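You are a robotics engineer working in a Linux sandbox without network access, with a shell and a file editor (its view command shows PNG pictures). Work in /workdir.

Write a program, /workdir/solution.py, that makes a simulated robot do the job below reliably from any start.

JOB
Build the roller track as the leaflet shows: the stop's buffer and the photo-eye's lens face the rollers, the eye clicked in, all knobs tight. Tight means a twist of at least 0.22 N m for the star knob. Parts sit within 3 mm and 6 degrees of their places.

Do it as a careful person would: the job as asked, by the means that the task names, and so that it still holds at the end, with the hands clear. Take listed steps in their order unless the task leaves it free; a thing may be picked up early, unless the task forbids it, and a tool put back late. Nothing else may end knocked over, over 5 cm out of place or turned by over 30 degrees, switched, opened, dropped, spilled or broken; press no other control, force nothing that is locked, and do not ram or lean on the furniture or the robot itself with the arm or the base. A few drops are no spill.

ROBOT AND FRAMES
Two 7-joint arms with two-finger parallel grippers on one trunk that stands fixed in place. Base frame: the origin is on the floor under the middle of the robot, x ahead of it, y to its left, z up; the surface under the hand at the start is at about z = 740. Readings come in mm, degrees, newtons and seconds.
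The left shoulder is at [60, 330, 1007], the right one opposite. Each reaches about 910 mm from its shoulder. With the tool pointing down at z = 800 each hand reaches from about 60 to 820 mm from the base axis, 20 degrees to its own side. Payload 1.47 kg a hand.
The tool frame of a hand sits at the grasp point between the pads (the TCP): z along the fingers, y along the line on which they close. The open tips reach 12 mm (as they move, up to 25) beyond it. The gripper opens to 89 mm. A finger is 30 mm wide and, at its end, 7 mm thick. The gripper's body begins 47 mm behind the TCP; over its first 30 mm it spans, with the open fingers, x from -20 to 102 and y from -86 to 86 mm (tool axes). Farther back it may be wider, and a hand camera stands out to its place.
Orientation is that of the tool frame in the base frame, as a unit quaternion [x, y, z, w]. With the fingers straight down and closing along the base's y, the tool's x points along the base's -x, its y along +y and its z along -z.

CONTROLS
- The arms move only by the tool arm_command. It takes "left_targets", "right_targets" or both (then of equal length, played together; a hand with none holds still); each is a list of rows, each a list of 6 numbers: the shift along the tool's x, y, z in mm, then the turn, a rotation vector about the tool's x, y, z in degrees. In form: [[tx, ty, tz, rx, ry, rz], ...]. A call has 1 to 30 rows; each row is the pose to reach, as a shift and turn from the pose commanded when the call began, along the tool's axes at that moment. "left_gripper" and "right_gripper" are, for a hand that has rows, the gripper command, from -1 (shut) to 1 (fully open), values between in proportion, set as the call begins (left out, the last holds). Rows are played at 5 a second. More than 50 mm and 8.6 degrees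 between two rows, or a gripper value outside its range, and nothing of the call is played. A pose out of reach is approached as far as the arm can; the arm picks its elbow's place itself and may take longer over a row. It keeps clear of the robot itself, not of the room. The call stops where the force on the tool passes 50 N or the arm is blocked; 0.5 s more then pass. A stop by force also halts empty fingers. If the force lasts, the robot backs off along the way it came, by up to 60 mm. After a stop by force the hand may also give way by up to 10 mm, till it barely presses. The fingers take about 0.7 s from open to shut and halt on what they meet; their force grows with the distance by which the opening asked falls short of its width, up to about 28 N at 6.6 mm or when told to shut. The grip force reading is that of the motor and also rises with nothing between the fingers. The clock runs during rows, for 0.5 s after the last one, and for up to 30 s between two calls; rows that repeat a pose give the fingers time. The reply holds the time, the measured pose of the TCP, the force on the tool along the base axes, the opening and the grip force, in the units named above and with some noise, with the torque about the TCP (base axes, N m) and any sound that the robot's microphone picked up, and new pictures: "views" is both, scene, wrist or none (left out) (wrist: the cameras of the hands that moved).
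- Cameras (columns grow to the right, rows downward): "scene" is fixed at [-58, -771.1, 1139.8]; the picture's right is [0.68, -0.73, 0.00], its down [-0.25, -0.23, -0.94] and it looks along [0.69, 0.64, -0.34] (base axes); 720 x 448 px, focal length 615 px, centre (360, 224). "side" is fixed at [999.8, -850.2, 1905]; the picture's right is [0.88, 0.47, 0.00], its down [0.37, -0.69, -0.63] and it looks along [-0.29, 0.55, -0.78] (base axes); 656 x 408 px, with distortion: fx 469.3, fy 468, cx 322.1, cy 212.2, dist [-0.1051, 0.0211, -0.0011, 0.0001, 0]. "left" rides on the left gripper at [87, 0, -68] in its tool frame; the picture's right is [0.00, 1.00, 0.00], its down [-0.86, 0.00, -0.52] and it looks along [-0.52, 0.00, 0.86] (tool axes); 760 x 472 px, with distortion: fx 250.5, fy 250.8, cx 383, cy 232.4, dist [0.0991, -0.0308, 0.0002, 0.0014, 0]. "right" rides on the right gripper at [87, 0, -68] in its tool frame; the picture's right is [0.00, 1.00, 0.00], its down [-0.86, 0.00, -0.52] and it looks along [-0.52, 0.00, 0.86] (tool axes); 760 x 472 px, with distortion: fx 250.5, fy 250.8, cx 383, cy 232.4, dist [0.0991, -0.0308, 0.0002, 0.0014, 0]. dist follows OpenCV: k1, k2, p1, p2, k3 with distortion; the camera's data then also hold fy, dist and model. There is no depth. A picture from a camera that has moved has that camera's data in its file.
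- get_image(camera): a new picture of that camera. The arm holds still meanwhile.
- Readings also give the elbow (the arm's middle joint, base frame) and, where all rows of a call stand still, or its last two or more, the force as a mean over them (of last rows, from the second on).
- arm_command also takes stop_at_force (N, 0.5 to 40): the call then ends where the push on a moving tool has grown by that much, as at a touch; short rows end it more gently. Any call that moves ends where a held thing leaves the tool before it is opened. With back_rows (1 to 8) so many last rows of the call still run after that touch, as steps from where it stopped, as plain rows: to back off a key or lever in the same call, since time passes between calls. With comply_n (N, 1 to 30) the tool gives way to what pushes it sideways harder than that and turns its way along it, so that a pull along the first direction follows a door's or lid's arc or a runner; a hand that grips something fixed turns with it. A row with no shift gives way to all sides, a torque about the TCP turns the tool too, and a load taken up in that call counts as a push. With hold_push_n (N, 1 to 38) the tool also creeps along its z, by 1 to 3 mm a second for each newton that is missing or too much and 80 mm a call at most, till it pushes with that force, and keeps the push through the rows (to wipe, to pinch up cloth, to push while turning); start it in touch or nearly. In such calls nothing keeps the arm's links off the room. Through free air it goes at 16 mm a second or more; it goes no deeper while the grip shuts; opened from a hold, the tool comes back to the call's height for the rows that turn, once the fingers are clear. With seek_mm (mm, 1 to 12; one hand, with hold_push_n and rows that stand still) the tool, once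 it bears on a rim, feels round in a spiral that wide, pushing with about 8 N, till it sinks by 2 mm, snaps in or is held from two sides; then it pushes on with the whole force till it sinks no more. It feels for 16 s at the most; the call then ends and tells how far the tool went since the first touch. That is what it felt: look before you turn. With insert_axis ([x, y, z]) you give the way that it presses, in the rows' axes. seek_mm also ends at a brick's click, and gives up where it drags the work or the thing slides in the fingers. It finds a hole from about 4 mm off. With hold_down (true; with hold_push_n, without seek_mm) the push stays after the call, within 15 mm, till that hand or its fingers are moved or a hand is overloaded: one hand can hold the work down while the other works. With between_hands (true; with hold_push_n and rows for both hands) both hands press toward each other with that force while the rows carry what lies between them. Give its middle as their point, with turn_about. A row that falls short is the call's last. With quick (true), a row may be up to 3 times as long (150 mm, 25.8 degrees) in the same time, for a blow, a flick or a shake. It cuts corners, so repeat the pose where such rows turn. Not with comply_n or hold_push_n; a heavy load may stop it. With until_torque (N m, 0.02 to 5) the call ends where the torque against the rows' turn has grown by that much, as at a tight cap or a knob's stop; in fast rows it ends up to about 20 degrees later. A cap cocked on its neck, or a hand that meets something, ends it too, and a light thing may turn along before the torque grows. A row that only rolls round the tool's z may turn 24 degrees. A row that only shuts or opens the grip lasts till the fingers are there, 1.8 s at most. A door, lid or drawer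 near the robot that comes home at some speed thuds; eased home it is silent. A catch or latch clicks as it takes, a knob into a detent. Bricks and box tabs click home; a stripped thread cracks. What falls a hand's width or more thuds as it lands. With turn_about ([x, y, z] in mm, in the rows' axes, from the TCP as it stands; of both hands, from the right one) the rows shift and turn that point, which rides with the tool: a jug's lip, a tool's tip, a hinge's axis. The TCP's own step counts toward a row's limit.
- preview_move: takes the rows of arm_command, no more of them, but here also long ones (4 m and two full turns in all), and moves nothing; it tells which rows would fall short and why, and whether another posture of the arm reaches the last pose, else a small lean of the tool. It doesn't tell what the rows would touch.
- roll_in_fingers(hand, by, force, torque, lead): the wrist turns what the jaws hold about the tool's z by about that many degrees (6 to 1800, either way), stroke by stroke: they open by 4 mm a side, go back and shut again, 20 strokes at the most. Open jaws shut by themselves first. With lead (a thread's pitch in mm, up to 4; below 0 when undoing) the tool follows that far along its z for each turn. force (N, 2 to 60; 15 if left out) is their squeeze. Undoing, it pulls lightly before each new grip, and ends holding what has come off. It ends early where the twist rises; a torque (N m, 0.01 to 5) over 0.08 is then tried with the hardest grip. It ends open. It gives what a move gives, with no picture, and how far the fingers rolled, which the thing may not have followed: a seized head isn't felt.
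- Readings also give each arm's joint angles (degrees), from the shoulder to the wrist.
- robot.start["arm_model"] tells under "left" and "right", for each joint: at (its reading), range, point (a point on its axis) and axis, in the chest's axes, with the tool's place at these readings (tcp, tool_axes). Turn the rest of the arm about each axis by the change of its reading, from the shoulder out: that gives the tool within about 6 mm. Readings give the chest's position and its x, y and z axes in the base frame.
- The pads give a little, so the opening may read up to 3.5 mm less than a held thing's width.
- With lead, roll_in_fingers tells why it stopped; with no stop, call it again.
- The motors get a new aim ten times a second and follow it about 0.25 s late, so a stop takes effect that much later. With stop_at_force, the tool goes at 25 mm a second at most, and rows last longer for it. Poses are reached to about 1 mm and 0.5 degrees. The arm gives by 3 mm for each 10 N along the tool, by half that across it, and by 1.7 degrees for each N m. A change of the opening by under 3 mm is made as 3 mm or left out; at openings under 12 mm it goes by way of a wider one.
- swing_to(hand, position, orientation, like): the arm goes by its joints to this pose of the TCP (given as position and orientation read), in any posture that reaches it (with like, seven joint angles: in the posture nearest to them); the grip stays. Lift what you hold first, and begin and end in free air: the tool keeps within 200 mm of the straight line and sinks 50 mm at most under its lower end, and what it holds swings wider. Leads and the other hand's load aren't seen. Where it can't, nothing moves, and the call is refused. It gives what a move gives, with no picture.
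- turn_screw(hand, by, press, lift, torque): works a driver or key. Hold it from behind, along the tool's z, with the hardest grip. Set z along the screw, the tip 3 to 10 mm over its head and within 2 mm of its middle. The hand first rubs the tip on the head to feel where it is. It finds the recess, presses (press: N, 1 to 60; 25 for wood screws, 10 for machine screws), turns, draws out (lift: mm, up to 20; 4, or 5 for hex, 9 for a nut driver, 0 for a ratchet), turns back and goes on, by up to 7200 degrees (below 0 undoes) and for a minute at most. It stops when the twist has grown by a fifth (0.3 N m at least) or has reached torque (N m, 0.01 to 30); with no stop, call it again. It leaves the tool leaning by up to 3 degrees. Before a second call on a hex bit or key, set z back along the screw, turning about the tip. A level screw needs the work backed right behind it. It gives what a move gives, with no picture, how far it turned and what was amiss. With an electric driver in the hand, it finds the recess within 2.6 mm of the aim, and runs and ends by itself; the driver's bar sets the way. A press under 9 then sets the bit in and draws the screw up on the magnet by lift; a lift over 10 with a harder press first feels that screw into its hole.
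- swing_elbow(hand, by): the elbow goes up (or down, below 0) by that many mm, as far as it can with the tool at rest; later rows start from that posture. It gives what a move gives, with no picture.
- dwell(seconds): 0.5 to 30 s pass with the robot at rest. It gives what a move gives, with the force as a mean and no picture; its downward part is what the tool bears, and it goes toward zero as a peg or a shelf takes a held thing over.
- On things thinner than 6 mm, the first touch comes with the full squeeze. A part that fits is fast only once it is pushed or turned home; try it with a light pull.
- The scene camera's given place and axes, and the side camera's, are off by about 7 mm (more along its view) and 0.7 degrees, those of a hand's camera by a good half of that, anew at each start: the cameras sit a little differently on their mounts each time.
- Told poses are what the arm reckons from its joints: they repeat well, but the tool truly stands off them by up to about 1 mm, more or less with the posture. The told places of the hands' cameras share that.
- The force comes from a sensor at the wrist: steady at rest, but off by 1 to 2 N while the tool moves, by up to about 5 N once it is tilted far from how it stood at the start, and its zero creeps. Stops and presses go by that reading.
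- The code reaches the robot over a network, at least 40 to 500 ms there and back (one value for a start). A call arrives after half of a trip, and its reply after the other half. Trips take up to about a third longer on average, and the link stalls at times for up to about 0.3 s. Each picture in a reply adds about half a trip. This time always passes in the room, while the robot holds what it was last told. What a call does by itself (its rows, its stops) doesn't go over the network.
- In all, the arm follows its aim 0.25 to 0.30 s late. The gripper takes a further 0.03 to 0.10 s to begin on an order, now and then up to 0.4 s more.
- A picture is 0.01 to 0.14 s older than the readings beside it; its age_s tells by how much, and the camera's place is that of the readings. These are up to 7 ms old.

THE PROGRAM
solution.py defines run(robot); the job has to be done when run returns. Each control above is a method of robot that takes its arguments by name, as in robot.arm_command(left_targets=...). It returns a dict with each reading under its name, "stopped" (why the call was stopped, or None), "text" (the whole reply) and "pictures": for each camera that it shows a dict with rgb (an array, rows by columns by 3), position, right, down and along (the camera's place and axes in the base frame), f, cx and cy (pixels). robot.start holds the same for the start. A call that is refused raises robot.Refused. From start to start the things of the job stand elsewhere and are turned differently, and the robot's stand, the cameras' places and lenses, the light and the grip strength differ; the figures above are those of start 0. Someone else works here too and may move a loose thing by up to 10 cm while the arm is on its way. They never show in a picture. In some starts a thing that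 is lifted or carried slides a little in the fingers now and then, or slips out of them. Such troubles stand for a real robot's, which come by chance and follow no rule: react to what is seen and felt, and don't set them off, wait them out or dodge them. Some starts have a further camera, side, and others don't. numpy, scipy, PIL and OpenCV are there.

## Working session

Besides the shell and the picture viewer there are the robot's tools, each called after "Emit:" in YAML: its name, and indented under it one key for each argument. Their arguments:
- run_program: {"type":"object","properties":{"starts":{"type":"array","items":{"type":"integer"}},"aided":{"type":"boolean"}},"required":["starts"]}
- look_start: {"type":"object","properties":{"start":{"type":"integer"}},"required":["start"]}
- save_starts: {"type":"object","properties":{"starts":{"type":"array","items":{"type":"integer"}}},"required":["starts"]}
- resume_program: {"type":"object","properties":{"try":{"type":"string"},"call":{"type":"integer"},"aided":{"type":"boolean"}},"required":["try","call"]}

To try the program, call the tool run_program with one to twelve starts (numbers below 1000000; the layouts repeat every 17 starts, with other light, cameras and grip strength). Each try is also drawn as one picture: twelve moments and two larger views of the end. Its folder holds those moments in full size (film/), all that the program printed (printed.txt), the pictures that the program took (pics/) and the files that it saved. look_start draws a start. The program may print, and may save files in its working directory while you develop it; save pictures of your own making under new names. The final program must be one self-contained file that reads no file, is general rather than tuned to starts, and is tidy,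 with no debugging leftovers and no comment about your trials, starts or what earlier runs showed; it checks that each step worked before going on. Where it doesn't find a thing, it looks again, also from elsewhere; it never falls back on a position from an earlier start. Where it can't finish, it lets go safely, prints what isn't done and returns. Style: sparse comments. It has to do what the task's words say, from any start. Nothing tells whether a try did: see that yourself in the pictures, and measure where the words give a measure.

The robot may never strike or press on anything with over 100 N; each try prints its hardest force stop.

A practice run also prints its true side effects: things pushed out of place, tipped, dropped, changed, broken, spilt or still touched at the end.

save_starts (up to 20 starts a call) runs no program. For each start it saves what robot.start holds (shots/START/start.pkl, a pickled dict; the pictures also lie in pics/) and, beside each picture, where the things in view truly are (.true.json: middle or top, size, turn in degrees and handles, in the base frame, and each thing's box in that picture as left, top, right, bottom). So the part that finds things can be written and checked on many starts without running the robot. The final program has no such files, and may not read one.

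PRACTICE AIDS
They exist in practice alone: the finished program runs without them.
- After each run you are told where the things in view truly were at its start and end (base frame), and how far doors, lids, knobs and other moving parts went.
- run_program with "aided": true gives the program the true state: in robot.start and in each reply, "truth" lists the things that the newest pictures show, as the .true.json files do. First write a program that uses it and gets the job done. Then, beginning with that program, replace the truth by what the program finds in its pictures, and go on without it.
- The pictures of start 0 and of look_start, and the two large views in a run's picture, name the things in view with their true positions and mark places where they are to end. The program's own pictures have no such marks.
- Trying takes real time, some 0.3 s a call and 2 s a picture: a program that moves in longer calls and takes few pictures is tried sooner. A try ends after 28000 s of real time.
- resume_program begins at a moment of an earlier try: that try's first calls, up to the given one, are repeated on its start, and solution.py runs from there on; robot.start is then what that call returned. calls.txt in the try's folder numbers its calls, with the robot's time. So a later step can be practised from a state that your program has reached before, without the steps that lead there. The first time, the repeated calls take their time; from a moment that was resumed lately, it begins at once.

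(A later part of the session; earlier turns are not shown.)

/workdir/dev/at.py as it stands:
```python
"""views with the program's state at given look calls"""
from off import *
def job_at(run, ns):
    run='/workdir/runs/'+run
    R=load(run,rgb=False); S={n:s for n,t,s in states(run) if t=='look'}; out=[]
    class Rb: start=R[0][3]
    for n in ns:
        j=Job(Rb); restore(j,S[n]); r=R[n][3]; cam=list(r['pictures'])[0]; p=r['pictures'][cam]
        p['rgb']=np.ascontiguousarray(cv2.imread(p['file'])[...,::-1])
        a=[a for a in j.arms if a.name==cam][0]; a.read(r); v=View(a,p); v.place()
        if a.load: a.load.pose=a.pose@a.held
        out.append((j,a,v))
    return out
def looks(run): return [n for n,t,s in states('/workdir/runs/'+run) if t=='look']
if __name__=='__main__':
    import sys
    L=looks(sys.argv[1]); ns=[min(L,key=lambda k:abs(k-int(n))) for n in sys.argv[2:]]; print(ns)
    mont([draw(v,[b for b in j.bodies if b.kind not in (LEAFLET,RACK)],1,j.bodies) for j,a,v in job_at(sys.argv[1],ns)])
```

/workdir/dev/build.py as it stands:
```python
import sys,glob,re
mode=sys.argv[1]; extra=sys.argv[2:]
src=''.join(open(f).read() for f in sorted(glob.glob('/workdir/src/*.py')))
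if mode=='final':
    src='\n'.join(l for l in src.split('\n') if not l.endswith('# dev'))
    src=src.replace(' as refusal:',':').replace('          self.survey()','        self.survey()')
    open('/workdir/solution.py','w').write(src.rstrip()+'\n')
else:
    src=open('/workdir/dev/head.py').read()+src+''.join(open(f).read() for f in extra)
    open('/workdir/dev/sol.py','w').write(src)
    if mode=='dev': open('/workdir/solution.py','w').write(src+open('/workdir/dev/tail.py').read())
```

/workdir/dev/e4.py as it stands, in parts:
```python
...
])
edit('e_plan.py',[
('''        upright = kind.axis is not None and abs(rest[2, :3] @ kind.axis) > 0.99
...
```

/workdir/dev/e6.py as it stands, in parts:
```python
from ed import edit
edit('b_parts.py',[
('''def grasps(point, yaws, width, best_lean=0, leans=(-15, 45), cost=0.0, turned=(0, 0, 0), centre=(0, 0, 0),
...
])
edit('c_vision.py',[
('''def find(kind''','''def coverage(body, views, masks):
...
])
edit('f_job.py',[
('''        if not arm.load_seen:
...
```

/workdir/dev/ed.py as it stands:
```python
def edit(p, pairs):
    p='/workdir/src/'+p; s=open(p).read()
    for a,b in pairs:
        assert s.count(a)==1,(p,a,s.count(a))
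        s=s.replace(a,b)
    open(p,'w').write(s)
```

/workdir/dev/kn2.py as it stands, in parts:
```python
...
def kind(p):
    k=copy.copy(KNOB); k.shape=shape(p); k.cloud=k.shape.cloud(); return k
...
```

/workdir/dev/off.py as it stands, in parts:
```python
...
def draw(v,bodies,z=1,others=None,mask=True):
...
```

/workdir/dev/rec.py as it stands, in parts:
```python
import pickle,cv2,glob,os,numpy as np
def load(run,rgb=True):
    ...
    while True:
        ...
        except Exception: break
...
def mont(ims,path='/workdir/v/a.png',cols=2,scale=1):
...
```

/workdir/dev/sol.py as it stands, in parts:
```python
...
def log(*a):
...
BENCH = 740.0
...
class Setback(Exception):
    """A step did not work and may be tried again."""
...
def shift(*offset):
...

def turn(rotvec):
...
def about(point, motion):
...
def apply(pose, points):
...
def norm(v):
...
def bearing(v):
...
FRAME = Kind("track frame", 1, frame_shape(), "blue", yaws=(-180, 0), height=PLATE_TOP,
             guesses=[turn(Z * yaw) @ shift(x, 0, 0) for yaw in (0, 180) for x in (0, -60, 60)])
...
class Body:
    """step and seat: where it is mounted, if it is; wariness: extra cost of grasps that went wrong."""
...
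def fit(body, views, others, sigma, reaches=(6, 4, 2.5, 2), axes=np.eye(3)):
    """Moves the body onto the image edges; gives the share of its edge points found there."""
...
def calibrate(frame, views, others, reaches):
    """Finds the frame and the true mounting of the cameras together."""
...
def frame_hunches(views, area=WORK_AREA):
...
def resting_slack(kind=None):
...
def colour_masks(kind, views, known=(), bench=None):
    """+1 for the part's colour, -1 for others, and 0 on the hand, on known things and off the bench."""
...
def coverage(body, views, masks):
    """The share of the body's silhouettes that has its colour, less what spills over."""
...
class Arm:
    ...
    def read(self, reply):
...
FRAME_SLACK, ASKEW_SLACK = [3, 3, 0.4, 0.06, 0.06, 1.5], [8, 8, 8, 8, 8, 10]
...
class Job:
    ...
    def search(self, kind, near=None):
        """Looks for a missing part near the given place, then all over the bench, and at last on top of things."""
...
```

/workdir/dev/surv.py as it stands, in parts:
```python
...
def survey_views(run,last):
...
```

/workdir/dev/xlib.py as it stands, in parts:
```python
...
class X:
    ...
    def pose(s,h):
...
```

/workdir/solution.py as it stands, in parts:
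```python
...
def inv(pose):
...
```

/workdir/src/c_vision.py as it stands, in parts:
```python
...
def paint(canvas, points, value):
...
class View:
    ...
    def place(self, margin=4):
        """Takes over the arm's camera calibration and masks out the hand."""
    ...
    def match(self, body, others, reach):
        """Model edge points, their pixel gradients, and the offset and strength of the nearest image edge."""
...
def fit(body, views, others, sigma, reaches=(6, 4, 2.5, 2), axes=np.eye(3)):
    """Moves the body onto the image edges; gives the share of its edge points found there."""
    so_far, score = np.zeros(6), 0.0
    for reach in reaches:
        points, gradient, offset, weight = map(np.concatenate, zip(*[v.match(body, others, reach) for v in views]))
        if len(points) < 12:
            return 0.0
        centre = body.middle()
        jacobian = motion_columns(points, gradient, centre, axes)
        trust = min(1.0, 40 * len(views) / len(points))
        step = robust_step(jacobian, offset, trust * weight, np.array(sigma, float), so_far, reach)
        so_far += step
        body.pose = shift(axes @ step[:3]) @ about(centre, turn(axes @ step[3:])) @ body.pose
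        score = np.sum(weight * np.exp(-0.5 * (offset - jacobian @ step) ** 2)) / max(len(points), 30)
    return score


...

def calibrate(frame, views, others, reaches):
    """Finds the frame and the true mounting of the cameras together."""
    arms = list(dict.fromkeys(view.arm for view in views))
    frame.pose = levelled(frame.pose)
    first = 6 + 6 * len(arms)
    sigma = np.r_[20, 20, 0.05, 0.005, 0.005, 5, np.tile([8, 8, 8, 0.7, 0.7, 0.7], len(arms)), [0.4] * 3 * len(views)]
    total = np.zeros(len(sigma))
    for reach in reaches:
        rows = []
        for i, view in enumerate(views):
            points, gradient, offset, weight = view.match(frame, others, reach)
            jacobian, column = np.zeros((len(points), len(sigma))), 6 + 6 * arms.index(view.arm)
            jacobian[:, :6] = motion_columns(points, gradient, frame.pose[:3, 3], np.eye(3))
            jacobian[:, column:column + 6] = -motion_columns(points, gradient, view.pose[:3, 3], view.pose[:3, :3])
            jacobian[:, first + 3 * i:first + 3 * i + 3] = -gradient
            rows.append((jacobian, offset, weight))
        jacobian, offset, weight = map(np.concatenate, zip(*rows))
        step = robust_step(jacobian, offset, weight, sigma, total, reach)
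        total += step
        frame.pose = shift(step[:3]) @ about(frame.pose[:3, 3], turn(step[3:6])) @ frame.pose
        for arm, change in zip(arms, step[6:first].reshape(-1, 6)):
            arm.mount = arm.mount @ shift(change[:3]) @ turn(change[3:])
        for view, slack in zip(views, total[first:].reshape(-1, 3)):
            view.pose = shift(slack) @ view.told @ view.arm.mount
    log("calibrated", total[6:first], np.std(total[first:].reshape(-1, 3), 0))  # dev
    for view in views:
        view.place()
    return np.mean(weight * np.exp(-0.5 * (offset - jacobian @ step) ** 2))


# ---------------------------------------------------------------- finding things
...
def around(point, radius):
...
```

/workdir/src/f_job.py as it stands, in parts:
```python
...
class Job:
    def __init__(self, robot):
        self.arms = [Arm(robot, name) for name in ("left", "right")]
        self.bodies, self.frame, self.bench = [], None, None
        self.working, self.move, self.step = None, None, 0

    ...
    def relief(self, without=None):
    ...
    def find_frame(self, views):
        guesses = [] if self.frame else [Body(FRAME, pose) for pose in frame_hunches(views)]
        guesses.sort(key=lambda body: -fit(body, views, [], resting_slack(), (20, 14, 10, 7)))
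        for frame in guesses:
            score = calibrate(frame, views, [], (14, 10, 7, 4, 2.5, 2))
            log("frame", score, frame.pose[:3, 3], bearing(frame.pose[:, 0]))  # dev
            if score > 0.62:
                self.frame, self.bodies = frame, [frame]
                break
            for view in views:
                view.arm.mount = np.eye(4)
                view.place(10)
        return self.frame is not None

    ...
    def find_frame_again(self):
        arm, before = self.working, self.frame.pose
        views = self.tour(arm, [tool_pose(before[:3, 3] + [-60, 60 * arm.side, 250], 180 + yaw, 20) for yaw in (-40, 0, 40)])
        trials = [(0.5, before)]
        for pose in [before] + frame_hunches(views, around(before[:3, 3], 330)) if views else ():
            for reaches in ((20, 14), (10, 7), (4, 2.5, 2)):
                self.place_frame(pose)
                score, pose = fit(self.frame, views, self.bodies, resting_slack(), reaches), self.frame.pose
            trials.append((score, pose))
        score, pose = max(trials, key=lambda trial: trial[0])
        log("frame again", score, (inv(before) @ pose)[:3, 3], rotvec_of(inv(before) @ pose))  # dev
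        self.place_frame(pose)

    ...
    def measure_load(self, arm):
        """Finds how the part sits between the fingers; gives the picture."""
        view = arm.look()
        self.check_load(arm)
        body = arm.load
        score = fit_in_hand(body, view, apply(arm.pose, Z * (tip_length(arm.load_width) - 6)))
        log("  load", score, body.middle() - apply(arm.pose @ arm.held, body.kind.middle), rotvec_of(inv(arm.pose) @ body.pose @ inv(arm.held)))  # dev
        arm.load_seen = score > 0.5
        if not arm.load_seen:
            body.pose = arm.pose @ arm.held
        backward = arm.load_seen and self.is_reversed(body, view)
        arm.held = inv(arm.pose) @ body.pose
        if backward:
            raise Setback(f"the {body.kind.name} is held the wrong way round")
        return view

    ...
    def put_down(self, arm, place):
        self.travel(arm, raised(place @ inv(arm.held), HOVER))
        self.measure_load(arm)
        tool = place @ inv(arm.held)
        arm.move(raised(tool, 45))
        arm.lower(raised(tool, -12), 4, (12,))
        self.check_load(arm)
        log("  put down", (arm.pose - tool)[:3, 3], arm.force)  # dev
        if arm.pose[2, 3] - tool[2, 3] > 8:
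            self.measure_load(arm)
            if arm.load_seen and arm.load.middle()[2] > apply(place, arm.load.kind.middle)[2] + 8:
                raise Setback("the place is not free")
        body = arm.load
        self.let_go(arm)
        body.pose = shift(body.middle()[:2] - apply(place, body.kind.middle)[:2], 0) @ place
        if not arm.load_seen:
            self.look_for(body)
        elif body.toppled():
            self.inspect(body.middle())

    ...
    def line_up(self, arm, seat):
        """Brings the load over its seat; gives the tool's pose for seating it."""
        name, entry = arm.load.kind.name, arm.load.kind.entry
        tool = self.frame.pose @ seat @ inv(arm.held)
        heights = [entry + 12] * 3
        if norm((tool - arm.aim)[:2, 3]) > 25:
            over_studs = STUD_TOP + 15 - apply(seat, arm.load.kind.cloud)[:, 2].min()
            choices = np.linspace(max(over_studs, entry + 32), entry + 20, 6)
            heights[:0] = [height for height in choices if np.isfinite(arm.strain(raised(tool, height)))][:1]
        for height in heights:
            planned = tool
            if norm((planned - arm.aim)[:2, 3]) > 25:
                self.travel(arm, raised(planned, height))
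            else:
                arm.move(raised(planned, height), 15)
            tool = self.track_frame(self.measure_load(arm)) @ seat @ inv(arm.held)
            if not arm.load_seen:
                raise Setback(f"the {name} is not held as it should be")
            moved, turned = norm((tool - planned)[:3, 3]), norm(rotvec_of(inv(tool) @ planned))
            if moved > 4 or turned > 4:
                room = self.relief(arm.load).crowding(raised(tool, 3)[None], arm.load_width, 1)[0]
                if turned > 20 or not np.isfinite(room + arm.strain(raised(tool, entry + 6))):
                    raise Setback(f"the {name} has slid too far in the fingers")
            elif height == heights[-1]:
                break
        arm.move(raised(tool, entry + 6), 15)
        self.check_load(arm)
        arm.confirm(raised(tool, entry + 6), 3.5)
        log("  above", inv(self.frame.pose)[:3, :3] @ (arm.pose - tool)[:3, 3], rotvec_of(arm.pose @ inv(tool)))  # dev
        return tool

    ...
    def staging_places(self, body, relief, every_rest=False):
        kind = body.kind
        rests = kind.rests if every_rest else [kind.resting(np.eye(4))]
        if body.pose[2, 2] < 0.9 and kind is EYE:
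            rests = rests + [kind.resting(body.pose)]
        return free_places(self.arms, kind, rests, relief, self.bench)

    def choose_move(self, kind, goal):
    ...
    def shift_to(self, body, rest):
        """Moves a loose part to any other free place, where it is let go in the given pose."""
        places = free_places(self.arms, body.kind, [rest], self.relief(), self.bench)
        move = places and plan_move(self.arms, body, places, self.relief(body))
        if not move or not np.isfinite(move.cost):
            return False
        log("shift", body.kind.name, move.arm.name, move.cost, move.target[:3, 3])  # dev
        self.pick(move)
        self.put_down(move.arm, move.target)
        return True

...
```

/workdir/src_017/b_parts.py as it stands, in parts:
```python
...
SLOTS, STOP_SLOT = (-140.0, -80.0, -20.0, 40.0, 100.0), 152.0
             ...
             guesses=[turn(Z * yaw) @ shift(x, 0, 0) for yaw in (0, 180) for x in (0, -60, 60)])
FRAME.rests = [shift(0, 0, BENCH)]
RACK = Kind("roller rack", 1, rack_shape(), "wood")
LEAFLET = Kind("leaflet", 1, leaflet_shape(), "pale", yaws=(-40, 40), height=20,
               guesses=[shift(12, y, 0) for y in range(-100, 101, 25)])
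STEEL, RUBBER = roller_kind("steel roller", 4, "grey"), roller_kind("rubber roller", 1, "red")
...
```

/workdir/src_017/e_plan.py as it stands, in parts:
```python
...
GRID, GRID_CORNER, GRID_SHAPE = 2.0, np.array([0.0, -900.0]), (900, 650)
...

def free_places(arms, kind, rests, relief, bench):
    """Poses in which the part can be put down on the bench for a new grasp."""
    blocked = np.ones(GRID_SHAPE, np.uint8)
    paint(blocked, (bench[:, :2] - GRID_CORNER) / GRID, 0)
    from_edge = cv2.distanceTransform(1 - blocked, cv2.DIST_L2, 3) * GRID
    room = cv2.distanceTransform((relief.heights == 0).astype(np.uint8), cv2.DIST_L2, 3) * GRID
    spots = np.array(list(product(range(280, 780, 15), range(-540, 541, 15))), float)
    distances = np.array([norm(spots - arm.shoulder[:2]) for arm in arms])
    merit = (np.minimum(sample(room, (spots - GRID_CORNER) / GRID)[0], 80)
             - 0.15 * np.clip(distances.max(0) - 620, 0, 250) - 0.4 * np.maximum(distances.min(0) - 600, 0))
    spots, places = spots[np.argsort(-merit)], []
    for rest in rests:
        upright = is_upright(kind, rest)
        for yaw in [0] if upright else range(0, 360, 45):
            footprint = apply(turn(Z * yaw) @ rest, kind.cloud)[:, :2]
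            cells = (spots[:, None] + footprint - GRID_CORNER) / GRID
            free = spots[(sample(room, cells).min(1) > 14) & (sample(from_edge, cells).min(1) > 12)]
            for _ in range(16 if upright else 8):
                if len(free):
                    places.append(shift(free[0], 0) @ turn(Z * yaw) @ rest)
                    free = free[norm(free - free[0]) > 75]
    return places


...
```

```bash
cd /workdir; awk -F'[][ ]' '$2>=222 && $2<=235' runs/018_start155/log.txt | grep -v " ? " | sed 's/  */ /g' | cut -c1-260; cd dev; python3 - <<'E'
from off import *
R=load('/workdir/runs/018_start155',rgb=False)
for n in range(223,230):
    _,name,kw,r=R[n]; print(n,name,{k:(len(v) if isinstance(v,list) else v) for k,v in kw.items()}); print('   ',r['right_position'],r['right_force'],r['right_joint angles'],r['right_elbow']); print('   ', [l for l in r['text'].split('\n') if 'stop' in l or 'reach' in l or 'heard' in l])
E
```

```text
[222 456] SETBACK the end stop does not go in
[224 460] route right [ 560.75 -224.99 870.69] inward 0 height 975 gap 15.31 19
[226 466] load 0.91 [-0.04 -0.06 0.11] [-0.03 -0.02 0.14]
[228 468] stop right stopped in row 2 (right hand): the force on the tool changed by as much as was asked; the commanded pose now l [ 564.7 -223.9 870.4] [-0.9 -0.3 -1.1]
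[228 468] put down [ 3.92 1.04 59.82] [-0.9 -0.3 -1.1]
[229 469] load 0.88 [-0.01 0.04 0.27] [-0.01 -0.14 -0.08]
[229 469] SETBACK the place is not free
[231 473] route right [ 561.96 -536.95 870.3 ] inward 0 height 800 gap 12.00 9
[233 476] load 0.89 [-0.03 0.43 -4.38] [-0.09 -0.3 0.12]
[235 481] stop right stopped in row 16 (right hand): the force on the tool changed by as much as was asked; the commanded pose now [ 562.6 -537.9 813.6] [ 0.2 -0.2 0.2]
[235 481] put down [ 0.79 -0.64 -1.06] [ 0.2 -0.2 0.2]
223 arm_command {'right_gripper': -1.0, 'right_targets': 3}
    [473.7, 133.7, 880.1] [-0.3, -0.2, -2.0] [48.7, 26.9, 3.0, 98.8, -17.5, 45.0, 59.6] [176.0, -194.1, 1244.8]
    []
224 arm_command {'stop_at_force': 14, 'right_gripper': -1.0, 'right_targets': 11}
    [473.6, 133.9, 926.3] [-0.4, 0.0, -1.8] [48.4, 23.7, 3.7, 95.8, -16.2, 51.1, 57.7] [168.1, -204.1, 1253.9]
    []
225 arm_command {'right_gripper': -1.0, 'right_targets': 20}
    [561.3, -224.8, 872.2] [0.1, -0.9, 0.7] [23.0, 6.8, -10.5, 131.0, -4.7, 27.1, 16.8] [143.1, -305.0, 1291.8]
    []
226 arm_command {'views': 'wrist', 'right_gripper': -1.0, 'right_targets': 1}
    [561.1, -224.7, 872.2] [0.3, -0.7, 0.9] [23.1, 6.8, -10.5, 131.1, -4.7, 27.1, 16.9] [143.1, -305.0, 1291.8]
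    []
227 arm_command {'right_gripper': -1.0, 'right_targets': 2}
    [564.5, -223.8, 871.9] [-5.1, -1.9, 23.4] [22.8, 7.3, -10.3, 130.8, -4.0, 26.2, 16.2] [144.9, -303.9, 1291.0]
    []
228 arm_command {'stop_at_force': 4, 'right_gripper': -1.0, 'right_targets': 16}
    [564.7, -223.9, 870.4] [-0.9, -0.3, -1.1] [22.7, 7.4, -10.2, 130.9, -4.0, 26.1, 16.3] [146.0, -303.9, 1291.0]
    ["stopped in row 2 (right hand): the force on the tool changed by as much as was asked; the commanded pose now lies on the row's line, as far along as the tool got"]
229 arm_command {'views': 'wrist', 'right_gripper': -1.0, 'right_targets': 1}
    [565.2, -224.0, 870.7] [-0.3, -0.3, -2.0] [22.7, 7.4, -10.3, 130.9, -4.0, 26.0, 16.3] [146.0, -303.9, 1291.0]
    []
```

```bash
cd /workdir/dev; cat > t17.py <<'E'
from surv import *
import re
ALIKE=[about((-20,0,0),turn(Z*yaw))@shift(x,0,0) for yaw in (0,180) for x in (0,-60,60)]
for name in sys.argv[1:]:
    run='/workdir/runs/'+name; t0=time.time()
    m=re.search(r'\[(\d+) \d+\] frame 0',open(run+'/log.txt').read())
    j,views=survey_views(run,int(m[1]))
    g=[Body(FRAME,p) for p in frame_hunches(views)]
    s0=[fit(b,views,[],resting_slack(),(20,14,10,7)) for b in g]
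    fr=g[int(np.argmax(s0))]; c=calibrate(fr,views,[],(14,10,7,4,2.5,2))
    al=[Body(FRAME,fr.pose@a) for a in ALIKE]
    s1=[fit(b,views,[],FRAME_SLACK,(4,2.5,2)) for b in al]
    masks=colour_masks(FRAME,views)
    cov=[coverage(b,views,masks) for b in al]
    print(name,'%.0f'%bearing(fr.pose[:,0]),'first',np.array(s0),'cal %.2f'%c,'alike',np.array(s1),'cov',np.array(cov),flush=True)
E
ls ../runs | grep "^01[2-8]" > /tmp/all.txt; wc -l /tmp/all.txt; (python3 t17.py 018_start155 $(sed -n '1~2p' /tmp/all.txt) > /tmp/o1.txt 2>&1 &  python3 t17.py $(sed -n '2~2p' /tmp/all.txt) > /tmp/o2.txt 2>&1; wait); cat /tmp/o1.txt /tmp/o2.txt | sed 's/  */ /g; s/0\././g; s/_start/-/'
```

```text
48 /tmp/all.txt
018-155 93 first [.26 .18 .18 .19 .19 .3 ] cal .70 alike [.69 .48 .43 .81 .44 .47] cov [.19 .23 .02 .31 .12 .12]
012-73 -92 first [.38 .24 .23 .17 .19 .21] cal .82 alike [.81 .46 .45 .69 .47 .45] cov [.32 .13 .11 .18 .23 .01]
012-78 -95 first [.45 .26 .27 .22 .24 .24] cal .79 alike [.76 .42 .44 .65 .45 .42] cov [.3 .12 .11 .18 .22 .01]
012-82 -85 first [.31 .2 .19 .16 .17 .15] cal .81 alike [.8 .44 .46 .67 .47 .42] cov [.33 .11 .13 .17 .23 . ]
012-84 -92 first [.25 .17 .18 .13 .14 .16] cal .81 alike [.79 .43 .44 .67 .46 .42] cov [.31 .1 .13 .19 .25 .01]
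013-103 -87 first [.32 .23 .24 .23 .21 .25] cal .79 alike [.78 .44 .44 .68 .45 .43] cov [.27 .13 .12 .16 .23 .03]
013-108 -94 first [.29 .2 .2 .19 .19 .18] cal .78 alike [.79 .46 .45 .68 .48 .44] cov [ .28 .07 .11 .15 .22 -.03]
013-110 -89 first [.36 .23 .22 .19 .17 .18] cal .84 alike [.82 .45 .46 .7 .48 .44] cov [ .29 .09 .1 .16 .21 -.02]
013-113 -91 first [.47 .28 .27 .23 .25 .24] cal .79 alike [.76 .44 .43 .66 .45 .43] cov [.28 .13 .12 .14 .23 .01]
014-119 -91 first [.26 .18 .17 .17 .16 .17] cal .77 alike [.78 .45 .43 .69 .45 .44] cov [.23 .13 .11 .13 .22 .03]
014-122 -91 first [.26 .2 .17 .16 .13 .16] cal .78 alike [.77 .43 .44 .66 .45 .42] cov [ .26 .06 .1 .11 .19 -.06]
014-129 -95 first [.31 .19 .21 .17 .2 .2 ] cal .80 alike [.79 .44 .46 .68 .47 .43] cov [.28 .11 .12 .16 .22 .01]
014-133 -85 first [.36 .22 .23 .21 .2 .2 ] cal .81 alike [.79 .45 .45 .68 .47 .43] cov [.32 .12 .13 .17 .22 .02]
015-120 -87 first [.33 .23 .22 .19 .2 .18] cal .81 alike [.8 .44 .45 .69 .46 .43] cov [.28 .13 .13 .16 .24 .03]
015-125 -93 first [.46 .28 .29 .26 .25 .24] cal .82 alike [.8 .45 .45 .68 .48 .44] cov [ .31 .09 .11 .16 .23 -.02]
015-128 -89 first [.29 .2 .19 .17 .17 .2 ] cal .81 alike [.79 .44 .44 .68 .46 .44] cov [.32 .13 .1 .21 .22 .04]
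015-131 -85 first [.25 .18 .17 .15 .16 .17] cal .83 alike [.81 .46 .46 .71 .48 .45] cov [.31 .12 .12 .19 .23 .03]
016-136 -91 first [.28 .19 .19 .16 .16 .16] cal .83 alike [.8 .46 .45 .7 .47 .45] cov [.27 .12 .12 .14 .22 .02]
016-141 -92 first [.26 .18 .18 .17 .14 .16] cal .80 alike [.77 .43 .42 .66 .44 .43] cov [.34 .13 .11 .2 .23 .02]
017-136 -91 first [.29 .2 .19 .16 .17 .16] cal .83 alike [.81 .47 .45 .71 .47 .46] cov [.27 .12 .12 .14 .23 .02]
017-144 -89 first [.44 .23 .24 .2 .21 .17] cal .83 alike [.8 .43 .44 .68 .46 .42] cov [ .29 .09 .1 .16 .21 -.02]
018-153 -91 first [.29 .21 .2 .17 .18 .16] cal .82 alike [.81 .48 .46 .71 .48 .47] cov [.27 .13 .1 .16 .22 .03]
018-155 93 first [.26 .18 .18 .19 .19 .3 ] cal .70 alike [.69 .48 .43 .81 .44 .47] cov [.19 .23 .02 .31 .12 .12]
018-157 -95 first [.24 .14 .15 .14 .15 .14] cal .79 alike [.76 .43 .43 .64 .45 .42] cov [.33 .14 .12 .19 .23 .03]
018-159 -94 first [.24 .15 .16 .14 .14 .14] cal .81 alike [.75 .42 .42 .64 .44 .42] cov [ .29 .1 .1 .14 .21 -.02]
012-75 -88 first [.22 .17 .17 .17 .16 .16] cal .83 alike [.82 .45 .47 .69 .48 .45] cov [ .26 .07 .1 .12 .18 -.05]
012-81 -91 first [.26 .19 .18 .15 .16 .15] cal .78 alike [.75 .43 .43 .64 .45 .41] cov [.34 .12 .13 .18 .23 .02]
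012-83 -82 first [.24 .17 .17 .15 .12 .15] cal .82 alike [.81 .47 .46 .69 .48 .45] cov [.31 .1 .14 .16 .23 .01]
012-88 -91 first [.41 .25 .26 .23 .23 .21] cal .83 alike [.79 .44 .44 .68 .47 .43] cov [ .27 .07 .08 .12 .18 -.05]
013-106 -95 first [.38 .25 .25 .22 .21 .21] cal .79 alike [.78 .45 .46 .67 .48 .44] cov [.33 .14 .12 .19 .22 .02]
013-109 -88 first [.3 .21 .21 .22 .19 .2 ] cal .83 alike [.75 .42 .42 .64 .44 .42] cov [ .25 .06 .06 .12 .17 -.06]
013-111 -89 first [.29 .18 .2 .17 .17 .15] cal .80 alike [.75 .43 .42 .64 .44 .43] cov [.29 .1 .07 .18 .19 .02]
013-114 -85 first [.27 .18 .17 .16 .16 .19] cal .83 alike [.77 .45 .44 .68 .46 .44] cov [.28 .11 .08 .18 .19 .02]
014-121 -87 first [.2 .16 .15 .15 .15 .14] cal .81 alike [.81 .45 .47 .69 .48 .44] cov [.3 .12 .12 .19 .22 .03]
014-124 -92 first [.4 .25 .23 .21 .2 .2 ] cal .80 alike [.79 .45 .44 .68 .46 .44] cov [ .28 .1 .11 .14 .22 -.01]
014-132 -91 first [.4 .24 .24 .19 .21 .17] cal .79 alike [.71 .41 .41 .6 .43 .4 ] cov [.35 .14 .12 .2 .24 .02]
014-134 -82 first [.43 .28 .26 .24 .22 .22] cal .75 alike [.73 .42 .42 .62 .44 .41] cov [.3 .11 .13 .17 .22 .01]
015-123 -95 first [.32 .19 .19 .16 .16 .16] cal .82 alike [.8 .45 .45 .67 .47 .44] cov [.34 .13 .12 .19 .23 .02]
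015-126 -88 first [.32 .18 .19 .18 .18 .16] cal .83 alike [.82 .44 .47 .69 .48 .44] cov [ .3 .07 .09 .16 .2 -.03]
015-130 -91 first [.35 .26 .23 .2 .2 .22] cal .79 alike [.78 .46 .44 .68 .46 .44] cov [.28 .13 .12 .14 .23 .01]
015-135 -92 first [.42 .24 .24 .18 .21 .23] cal .82 alike [.79 .44 .44 .68 .45 .43] cov [.29 .09 .09 .17 .22 . ]
016-138 -87 first [.43 .25 .26 .23 .24 .22] cal .81 alike [.8 .44 .47 .67 .47 .43] cov [.32 .11 .13 .18 .23 .01]
016-144 -89 first [.43 .23 .24 .2 .21 .17] cal .83 alike [.8 .43 .44 .68 .46 .42] cov [ .3 .1 .11 .17 .22 -.01]
017-138 -87 first [.44 .25 .27 .23 .25 .22] cal .82 alike [.8 .44 .46 .68 .47 .43] cov [.32 .11 .13 .18 .23 .01]
017-146 -95 first [.37 .25 .26 .23 .24 .31] cal .86 alike [.84 .48 .51 .72 .52 .47] cov [ .23 .04 .04 .12 .15 -.05]
018-154 -87 first [.21 .16 .16 .14 .14 .15] cal .80 alike [.8 .45 .47 .69 .48 .44] cov [.24 .11 .11 .12 .23 .03]
018-156 -91 first [.33 .21 .21 .18 .16 .18] cal .80 alike [.77 .43 .43 .66 .44 .42] cov [ .25 .05 .08 .1 .17 -.06]
018-158 -92 first [.3 .2 .19 .16 .15 .18] cal .79 alike [.77 .43 .42 .65 .44 .42] cov [.29 .12 .12 .15 .23 .01]
018-160 -88 first [.29 .15 .15 .16 .13 .15] cal .84 alike [.83 .46 .47 .7 .49 .46] cov [ .31 .11 .11 .17 .21 -.01]
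```

```bash
cd /workdir/dev; python3 - <<'E'
from ed import edit
edit('b_parts.py',[('''FRAME.rests = [shift(0, 0, BENCH)]
''','''FRAME.rests = [shift(0, 0, BENCH)]
# Most of the frame's edges also fit when it is taken end for end, or one slot along.
FRAME_LOOKALIKES = [about(X * SLOTS[2], turn(Z * yaw)) @ shift(x, 0, 0) for yaw in (0, 180) for x in (0, -60, 60)]
''')])
edit('c_vision.py',[('''def calibrate(frame, views, others, reaches):
    """Finds the frame and the true mounting of the cameras together."""
''','''def uncalibrate(views):
    for view in views:
        view.arm.mount = np.eye(4)
        view.place(10)


def calibrate(frame, views):
    """Finds the frame and the true mounting of the cameras together."""
    uncalibrate(views)
'''),
('''    for reach in reaches:
        rows = []
        for i, view in enumerate(views):
            points, gradient, offset, weight = view.match(frame, others, reach)
''','''    for reach in (14, 10, 7, 4, 2.5, 2):
        rows = []
        for i, view in enumerate(views):
            points, gradient, offset, weight = view.match(frame, [], reach)
''')])
edit('f_job.py',[('''        for frame in guesses:
            score = calibrate(frame, views, [], (14, 10, 7, 4, 2.5, 2))
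''','''        for guess in guesses:
            calibrate(guess, views)
            frame = max((Body(FRAME, guess.pose @ change) for change in FRAME_LOOKALIKES),
                        key=lambda body: fit(body, views, [], FRAME_SLACK, (4, 2.5, 2)))
            score = calibrate(frame, views)
'''),
('''                break
            for view in views:
                view.arm.mount = np.eye(4)
                view.place(10)
''','''                break
            uncalibrate(views)
'''),
('''        for pose in [before] + frame_hunches(views, around(before[:3, 3], 330)) if views else ():
''','''        guesses = [before] + frame_hunches(views, around(before[:3, 3], 330)) if views else []
        for pose in [guess for guess in guesses if guess[:, 0] @ before[:, 0] > 0]:
'''),
('''        self.bodies, self.frame, self.bench = [], None, None
''','''        self.bodies, self.frame, self.bench, self.taken = [], None, None, []
'''),
('''                raise Setback("the place is not free")
''','''                self.taken.append(apply(place, arm.load.kind.cloud))
                raise Setback("the place is not free")
'''),
('''        return free_places(self.arms, kind, rests, relief, self.bench)
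''','''        return free_places(self.arms, kind, rests, relief, self.bench, self.taken)
'''),
('''[rest], self.relief(), self.bench)
''','''[rest], self.relief(), self.bench, self.taken)
''')])
edit('e_plan.py',[('''def free_places(arms, kind, rests, relief, bench):
''','''def free_places(arms, kind, rests, relief, bench, taken):
'''),
('''    paint(blocked, (bench[:, :2] - GRID_CORNER) / GRID, 0)
''','''    paint(blocked, (bench[:, :2] - GRID_CORNER) / GRID, 0)
    for footprint in taken:
        paint(blocked, (footprint[:, :2] - GRID_CORNER) / GRID, 1)
''')])
E
python3 build.py lib; (python3 surv.py 018_start155 018_start154 018_start159 014_start121 017_start146 014_start132 > /tmp/o1.txt 2>&1 & python3 surv.py 012_start75 014_start134 013_start109 018_start157 018_start160 015_start131 > /tmp/o2.txt 2>&1; wait); cat /tmp/o1.txt /tmp/o2.txt | grep -v "   bench" | sed 's/  */ /g' | cut -c1-230; python3 -c "
import pickle,numpy as np
b=pickle.load(open('surv/018_start155.pkl','rb'))[0][0]; print(b[0], b[1][:3,3], np.degrees(np.arctan2(b[1][1,0],b[1][0,0])))"
```

```text
018_start155 2 16 views 37s frame 0.83 missing [] ['star knob 150 sc 0.83', 'star knob 98 sc 0.77'] [' end stop [1.21 0. ] [ 0. -0. -0.]', ' photo-eye [0. 0. 0. 0.] [-0. -0. 0.]'] [np.True_, False]
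018_start154 1 16 views 39s frame 0.80 missing [] ['star knob 217 sc 0.82', 'star knob 140 sc 0.75'] [' end stop [ 0. -5.72] [-0. 0. 0.]', ' photo-eye [0. 0. 0. 0.] [-0. 0. 0.]'] [True, False]
018_start159 6 16 views 40s frame 0.81 missing [] ['star knob 225 sc 0.76', 'star knob 216 sc 0.77'] [' end stop [ 0. -4.06] [-0. 0. -0.]', ' photo-eye [ 0. 0. -0.31 -0.6 ] [ 0. -0. 0.]'] [True, False]
014_start121 2 16 views 35s frame 0.81 missing [] ['star knob 149 sc 0.85', 'star knob 96 sc 0.77'] [' end stop [1.15 0. ] [-0. 0. -0.]', ' photo-eye [0. 0. 0. 0.] [-0. 0. -0.]'] [np.True_, False]
017_start146 10 16 views 39s frame 0.86 missing [] ['star knob 184 sc 0.83', 'star knob 211 sc 0.75'] [' end stop [ 0. -4.16] [-0. 0. -0.]', ' photo-eye [ 0. 0. -0.26 -0.26] [ 0. -0. 180.]'] [True, False]
014_start132 13 16 views 37s frame 0.78 missing [] ['star knob 181 sc 0.73', 'star knob 255 sc 0.63'] [' end stop [ 0. -4.51] [-0. 0. 0.]', ' photo-eye [ 0. 0. -0.23 -0.23] [ -0. 0. 180.]'] [True, False]
012_start75 7 16 views 37s frame 0.83 missing [] ['star knob 212 sc 0.78', 'star knob 109 sc 0.78'] [' end stop [ 0. -5.1] [ 0. -0. -0.]', ' photo-eye [ 0.93 0. 0. -1.2 ] [ 0. 0. 180.]'] [True, np.True_]
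014_start134 15 16 views 39s frame 0.75 missing [] ['star knob 114 sc 0.59', 'star knob 201 sc 0.59'] [' end stop [ 0. -4.58] [-0. 0. -0.]', ' photo-eye [ 0.46 0. 0. -0.61] [ -0. 180. -0.]'] [True, np.True_]
013_start109 7 16 views 38s frame 0.83 missing [] ['star knob 212 sc 0.79', 'star knob 108 sc 0.74'] [' end stop [ 0. -2.88] [ 0. -0. 0.]', ' photo-eye [ 1.01 0. 0. -1.29] [ 0. -0. 180.]'] [True, np.True_]
018_start157 4 20 views 44s frame 0.79 missing [] ['steel roller 0 sc 0.52', 'star knob 136 sc 0.82', 'star knob 223 sc 0.72', 'steel roller 3 sc 0.47'] [' end stop [ 0. -3.87] [-0. -0. 0.]', ' photo-eye [ 2.12 -0.48 -0.55 -2.68] 
018_start160 7 16 views 37s frame 0.84 missing [] ['star knob 212 sc 0.80', 'star knob 109 sc 0.77'] [' end stop [ 0. -4.14] [0. 0. 0.]', ' photo-eye [ 0.97 0. 0. -1.26] [ -0. 0. 180.]'] [True, np.True_]
015_start131 12 16 views 37s frame 0.83 missing [] ['star knob 145 sc 0.83', 'star knob 300 sc 0.82'] [' end stop [ 0. -5.2] [-0. -0. -0.]', ' photo-eye [ 0.42 0. 0. -0.53] [ 0. -180. 0.]'] [True, np.True_]
track frame [485.80640565 -55.96768649 739.99645712] -86.95859280424644
```

```bash
cd /workdir; python3 dev/summ.py 018 | cut -c1-220; n=$(grep "wrong way" runs/018_start159/log.txt | head -1 | sed 's/\[\([0-9]*\).*/\1/'); echo 159 $n; grep "support photo" runs/018_start159/log.txt | sed 's/  */ /g'; dev/lv 018_start159 $((n-28)) $((n+40)) 'inspected|close'; n=$(grep "not held" runs/018_start157/log.txt | head -1 | sed 's/\[\([0-9]*\).*/\1/'); echo 157 $n; dev/lv 018_start157 $((n-12)) $((n+25)) 'inspected'
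```

```text
018_start153 knobs ['0.49@111.62', '0.48@111.60', '0.34@111.62', '0.33@111.62'] close min 0.55 lowered 20 heard [' heard: snap']  end cpu 58.40 rss 275
     [350 737] SETBACK the star knob was not where it had been
018_start154 knobs ['0.39@111.61', '0.32@111.61', '0.33@111.62', '0.40@111.62'] close min 0.65 lowered 20 heard [' heard: snap']  end cpu 58.99 rss 274
018_start155 knobs [] close min 0.71 lowered 53 heard []  end cpu 60.24 rss 274
     [222 456] SETBACK the end stop does not go in
     [229 469] SETBACK the place is not free
     [342 681] SETBACK the end stop does not go in
     [349 694] SETBACK the place is not free
     [356 705] SETBACK the place is not free
     [469 918] SETBACK the end stop does not go in
     [476 930] SETBACK the place is not free
     [483 940] SETBACK the place is not free
     [490 950] SETBACK the place is not free
     [497 959] SETBACK the place is not free
018_start156 knobs ['0.67@111.69', '0.38@111.64', '0.37@111.62', '0.55@111.60'] close min 0.46 lowered 20 heard [' heard: snap']  end cpu 56.19 rss 274
     [138 303] SETBACK the photo-eye was not where it had been
018_start157 knobs ['0.38@111.63', '0.31@111.60', '0.34@111.60', '0.39@111.62'] close min 0.44 lowered 24 heard [' heard: snap']  end cpu 73.65 rss 300
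     [108 259] SETBACK the steel roller was not where it had been
     [185 399]   elbow flipped left [ 117.  -18. -168.  133.   79.   25. -125.]
     [202 427]   elbow flipped left [ 149.  -26. -160.  116.  -38.    3.   26.]
     [290 597] SETBACK the guide rail was not where it had been
     [494 977] SETBACK the star knob is not held as it should be
018_start158 knobs ['0.46@111.62', '0.39@111.61', '0.43@111.62', '0.53@111.61'] close min 0.56 lowered 22 heard [' heard: snap']  end cpu 65.70 rss 275
     [158 384]   elbow flipped right [ 61.  73. -70. 135. -20. -12. 105.]
018_start159 knobs ['0.42@111.62', '0.33@111.60', '0.31@111.62', '0.36@111.60'] close min 0.00 lowered 18 heard [' heard: snap']  end cpu 61.37 rss 275
     [143 344] SETBACK the photo-eye is held the wrong way round
     [153 367]   elbow flipped right [-111.  -32.  166.  110.    6.   17.    8.]
     [216 506]   elbow flipped right [ 56.   4. -70. 152.  10.  20.  -8.]
     [294 673] SETBACK the star knob was not where it had been
018_start160 knobs ['0.63@111.60', '0.31@111.61', '0.50@111.61', '0.41@111.63'] close min 0.59 lowered 21 heard [' heard: snap']  end cpu 58.96 rss 274
     [203 450] SETBACK the spacer is no longer between the fingers
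159 143
[33 78] support photo-eye [ 0. 0. -0.31 -0.6 ] [ 0. -0. -0.]
[134 323] support photo-eye [ 0. 0. -0.25 -0.6 ] [-0. 0. -0.]
[136 330] support photo-eye [0. 0. 0. 0.] [ 0. 0. -0.]
[143 344] support photo-eye [ 0.55 0. 0. -0.98] [ -0. 180. -0.]
[148 356] support photo-eye [ 0.53 0. 0. -0.95] [0. 0. 0.]
[159 383] support photo-eye [ 0.96 0. 0. -1.27] [-0. -0. 0.]
[166 396] support photo-eye [ 0.98 0. 0. -1.27] [-0. 0. -0.]
[173 414] support photo-eye [0. 0. 0. 0.] [-0. -0. 0.]
[181 433] support photo-eye [0. 0. 0. 0.] [-0. -0. 0.]
[183 437] support photo-eye [0. 0. 0. 0.] [-0. -0. -0.]
115 verify steel roller 0.86 [ 1.19 -0.23 0.42] [ 0.14 0. -0.2 ]
115 move end stop [152. 0. 25.7] right cost 9.13 from [408.54 -70.69 773.01] to [ 588.11 -137.9 765.7 ] lean 8.00
118 seen end stop 0.84 [ 0.08 -0.09 0.01] [-0. -0. 0.02]
122 gripped 24.00 [-0.16 0.04 0.46] [-0.12 0.1 0.2 ]
125 load 0.83 [-0.35 0.22 0.08] [-0.06 -0.34 -0.11]
127 load 0.81 [ 0.04 -0.06 -0.14] [-0.02 -0.04 0.08]
129 lowered (0, 0, 0) left 0.77 of 36 [-0.62 0.56 0.77] [-0.1 0.3 -1.1] [ 0.05 0.07 -0.09]
132 verify end stop 0.91 [0.25 0.31 0.43] [-0.2 -0.11 0.14]
134 move photo-eye [118. 126.8 50.5] right cost 34.34 from [ 847.87 -271.63 750.17] to [ 578.9 -543.33 750. ] lean 22.00
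136 seen photo-eye 0.96 [-1.36 -0.11 -0. ] [0. 0. 0.32]
140 gripped 46.00 [ 0.23 -0.58 0.5 ] [-0.2 -0.23 0.7 ]
143 load 0.85 [-0.37 -0.28 -0.85] [ 0.05 -0.53 -0.07]
143 SETBACK the photo-eye is held the wrong way round
148 load 0.85 [-0.05 -0.06 -0.15] [ 0.04 -0.4 -0.04]
150 put down [-0.01 0.15 -0.24] [-0.3 0. 0.8]
152 move photo-eye [118. 126.8 50.5] left cost 29.69 from [429.93 195.09 750. ] to [415. 188. 750.] lean 0.00
159 seen photo-eye 0.86 [-0.51 1.06 0. ] [-0. 0. 0.04]
163 gripped 46.00 [ 0.29 0.25 -0.16] [0.21 0.14 0.45]
166 load 0.97 [-4.21 -0.02 -2.44] [ 0.09 -2.44 -0.11]
168 put down [-0.37 -0.02 -2.27] [0.3 0. 0.5]
170 move photo-eye [118. 126.8 50.5] right cost 21.61 from [414.62 164.97 750. ] to [ 716.99 -111.68 790.5 ] lean 30.00
173 seen photo-eye 0.86 [ 4.65 -0.45 0. ] [-0. 0. 0.12]
177 gripped 30.00 [-0.07 0.24 0.04] [-0.77 0.61 -0.19]
181 load 0.88 [0.11 0.94 0.21] [ 0.03 -0.69 -0.04]
183 load 0.94 [ 0.15 -0.34 -0.02] [ 0.03 0.05 -0.04]
157 494
483 move star knob [-110. -90. 119.2] left cost 7.08 from [ 473.85 -105.28 754.8 ] to [531.75 256.51 859.2 ] lean 0.00
486 seen star knob 0.51 [-0.53 0.04 0. ] [ 0. 0. -0.]
489 close 0.61 [-0.09 0.12 0. ] [0. 0. 0.]
490 gripped 37.20 [-0.61 0.35 -0.43] [0.15 0.12 0.82]
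494 load 0.48 [-0.23 -0.16 0.27] [ 0.01 -0.06 -0. ]
494 SETBACK the star knob is not held as it should be
498 load 0.55 [-0.22 -0.06 0.13] [-0.01 0. -0. ]
500 put down [ 0.37 -0.96 -0.4 ] [0.1 0. 1.4]
502 move star knob [-110. -90. 119.2] left cost 8.30 from [ 489.02 -105.45 754.8 ] to [529.9 256.55 859.2 ] lean 8.00
504 seen star knob 0.50 [-0.2 -0.91 0. ] [ 0. 0. -0.]
507 close 0.44 [0.01 0.3 0. ] [0. 0. 0.]
508 gripped 37.20 [-0.19 0.03 0.07] [-0.13 -0.06 0.96]
511 load 0.64 [-0. -0.3 -0.19] [-0.04 0.36 -0.01]
513 load 0.76 [-0.36 -0.16 -0.1 ] [ 0. -0.11 0. ]
515 lowered (0, 0, 0) left 4.53 of 5.80 [ 0.09 -0.08 4.53] [-0.7 -0.2 1.2] [0.01 0.01 0.03]
518 load 0.77 [-0.05 -0.06 -0.34] [-0. -0.14 -0. ]
```

```bash
cd /workdir; python3 - <<'E'
import re,glob,os,collections
import numpy as np
S=collections.defaultdict(list); seen=collections.defaultdict(list)
for run in sorted(glob.glob('runs/01[2-8]_*')):
    k=None
    for l in open(run+'/log.txt'):
        m=re.match(r'\[(\d+) \d+\]   seen (.*?) (-?\d\.\d\d) ',l)
        if m: k=m[2]; seen[k].append(float(m[3]))
        m=re.match(r'\[(\d+) \d+\]   load (\d\.\d\d) \[(.*?)\]',l)
        if m: S[k].append((float(m[2]),os.path.basename(run).replace('_start','-'),int(m[1]),round(float(np.linalg.norm(list(map(float,m[3].split())))),1)))
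for k,v in S.items():
    print(k,len(v),'pct',np.percentile([x[0] for x in v],[1,5,50]).round(2),'seen pct',np.percentile(seen[k],[1,5,50]).round(2)); print('    ',[x for x in sorted(v) if x[0]<0.58][:26])
E
```

```text
steel roller 355 pct [0.61 0.66 0.78] seen pct [0.44 0.58 0.75]
     [(0.57, '013-111', 72, 8.8)]
rubber roller 94 pct [0.64 0.65 0.72] seen pct [0.75 0.78 0.85]
     []
end stop 207 pct [0.57 0.77 0.87] seen pct [0.46 0.49 0.86]
     [(0.32, '012-78', 207, 0.5), (0.32, '012-78', 213, 0.1), (0.57, '016-136', 775, 6.7)]
photo-eye 177 pct [0.64 0.75 0.94] seen pct [0.77 0.8  0.92]
     []
spacer 354 pct [0.61 0.65 0.81] seen pct [0.   0.28 0.74]
     []
guide rail 232 pct [0.68 0.73 0.83] seen pct [0.84 0.86 0.91]
     [(0.56, '018-153', 270, 0.7)]
star knob 428 pct [0.44 0.6  0.75] seen pct [0.37 0.44 0.71]
     [(0.37, '015-131', 586, 0.7), (0.4, '015-131', 591, 13.3), (0.42, '015-131', 579, 0.7), (0.42, '015-131', 581, 0.8), (0.44, '015-131', 596, 13.4), (0.44, '015-131', 601, 13.7), (0.44, '015-131', 608, 0.2), (0.46, '015-131', 606, 12.7), (0.47, '016-141', 692, 0.2), (0.48, '018-157', 494, 0.4), (0.5, '016-138', 1260, 0.4), (0.51, '014-134', 305, 0.2), (0.53, '016-141', 682, 0.3), (0.53, '016-141', 687, 0.3), (0.55, '015-125', 617, 1.5), (0.55, '018-157', 498, 0.3), (0.56, '017-136', 726, 0.5), (0.57, '018-157', 345, 1.4)]
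```

```bash
cd /workdir/dev; python3 - <<'E'
from at import *
out=job_at('018_start157',[486,494,511,513])
mont([draw(v,[],1,j.bodies,mask=False) for j,a,v in out])
E
```

```text
(no output)
```

View /workdir/v/a.png

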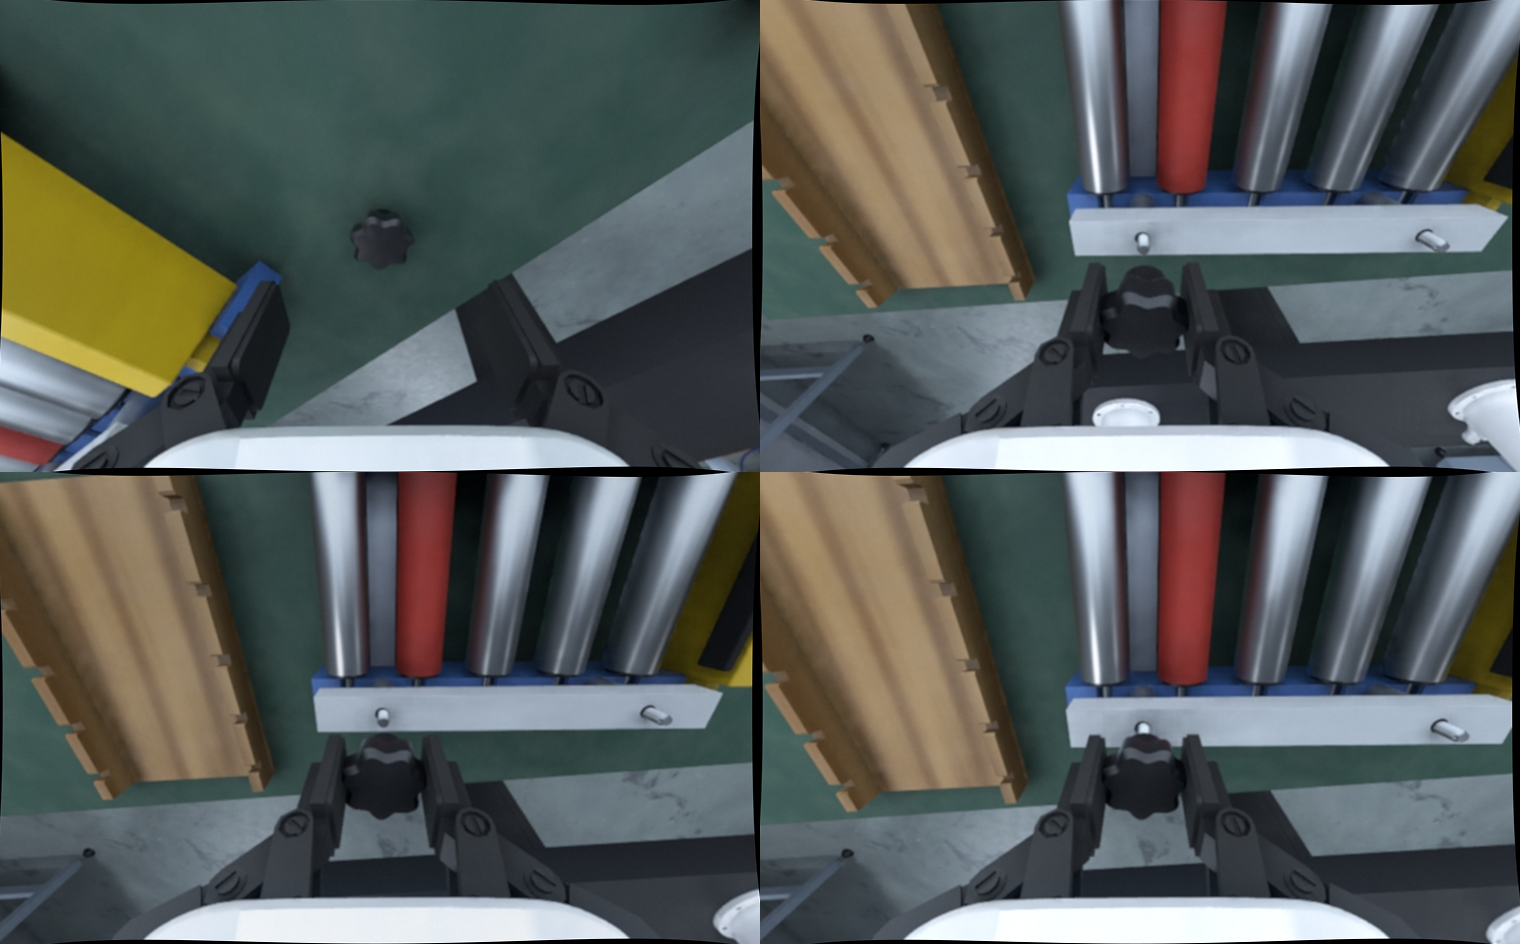

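```bash
cd /workdir/dev; python3 - <<'E'
from ed import edit
edit('f_job.py',[('''        name, entry = arm.load.kind.name, arm.load.kind.entry
        tool = self.frame.pose @ seat @ inv(arm.held)
''','''        kind, entry = arm.load.kind, arm.load.kind.entry
        tool = self.frame.pose @ seat @ inv(arm.held)
'''),
('''STUD_TOP + 15 - apply(seat, arm.load.kind.cloud)[:, 2].min()''','''STUD_TOP + 15 - apply(seat, kind.cloud)[:, 2].min()'''),
('''            if not arm.load_seen:
                raise Setback(f"the {name} is not held as it should be")
''','''            if not arm.load_seen and (height == heights[-1] or kind.length.any()):
                raise Setback(f"the {kind.name} is not held as it should be")
'''),
('''f"the {name} has slid too far in the fingers"''','''f"the {kind.name} has slid too far in the fingers"''')])
E
python3 build.py dev; cd ..; python3 -c "import ast;ast.parse(open('solution.py').read())"
```

```text
(no output)
```

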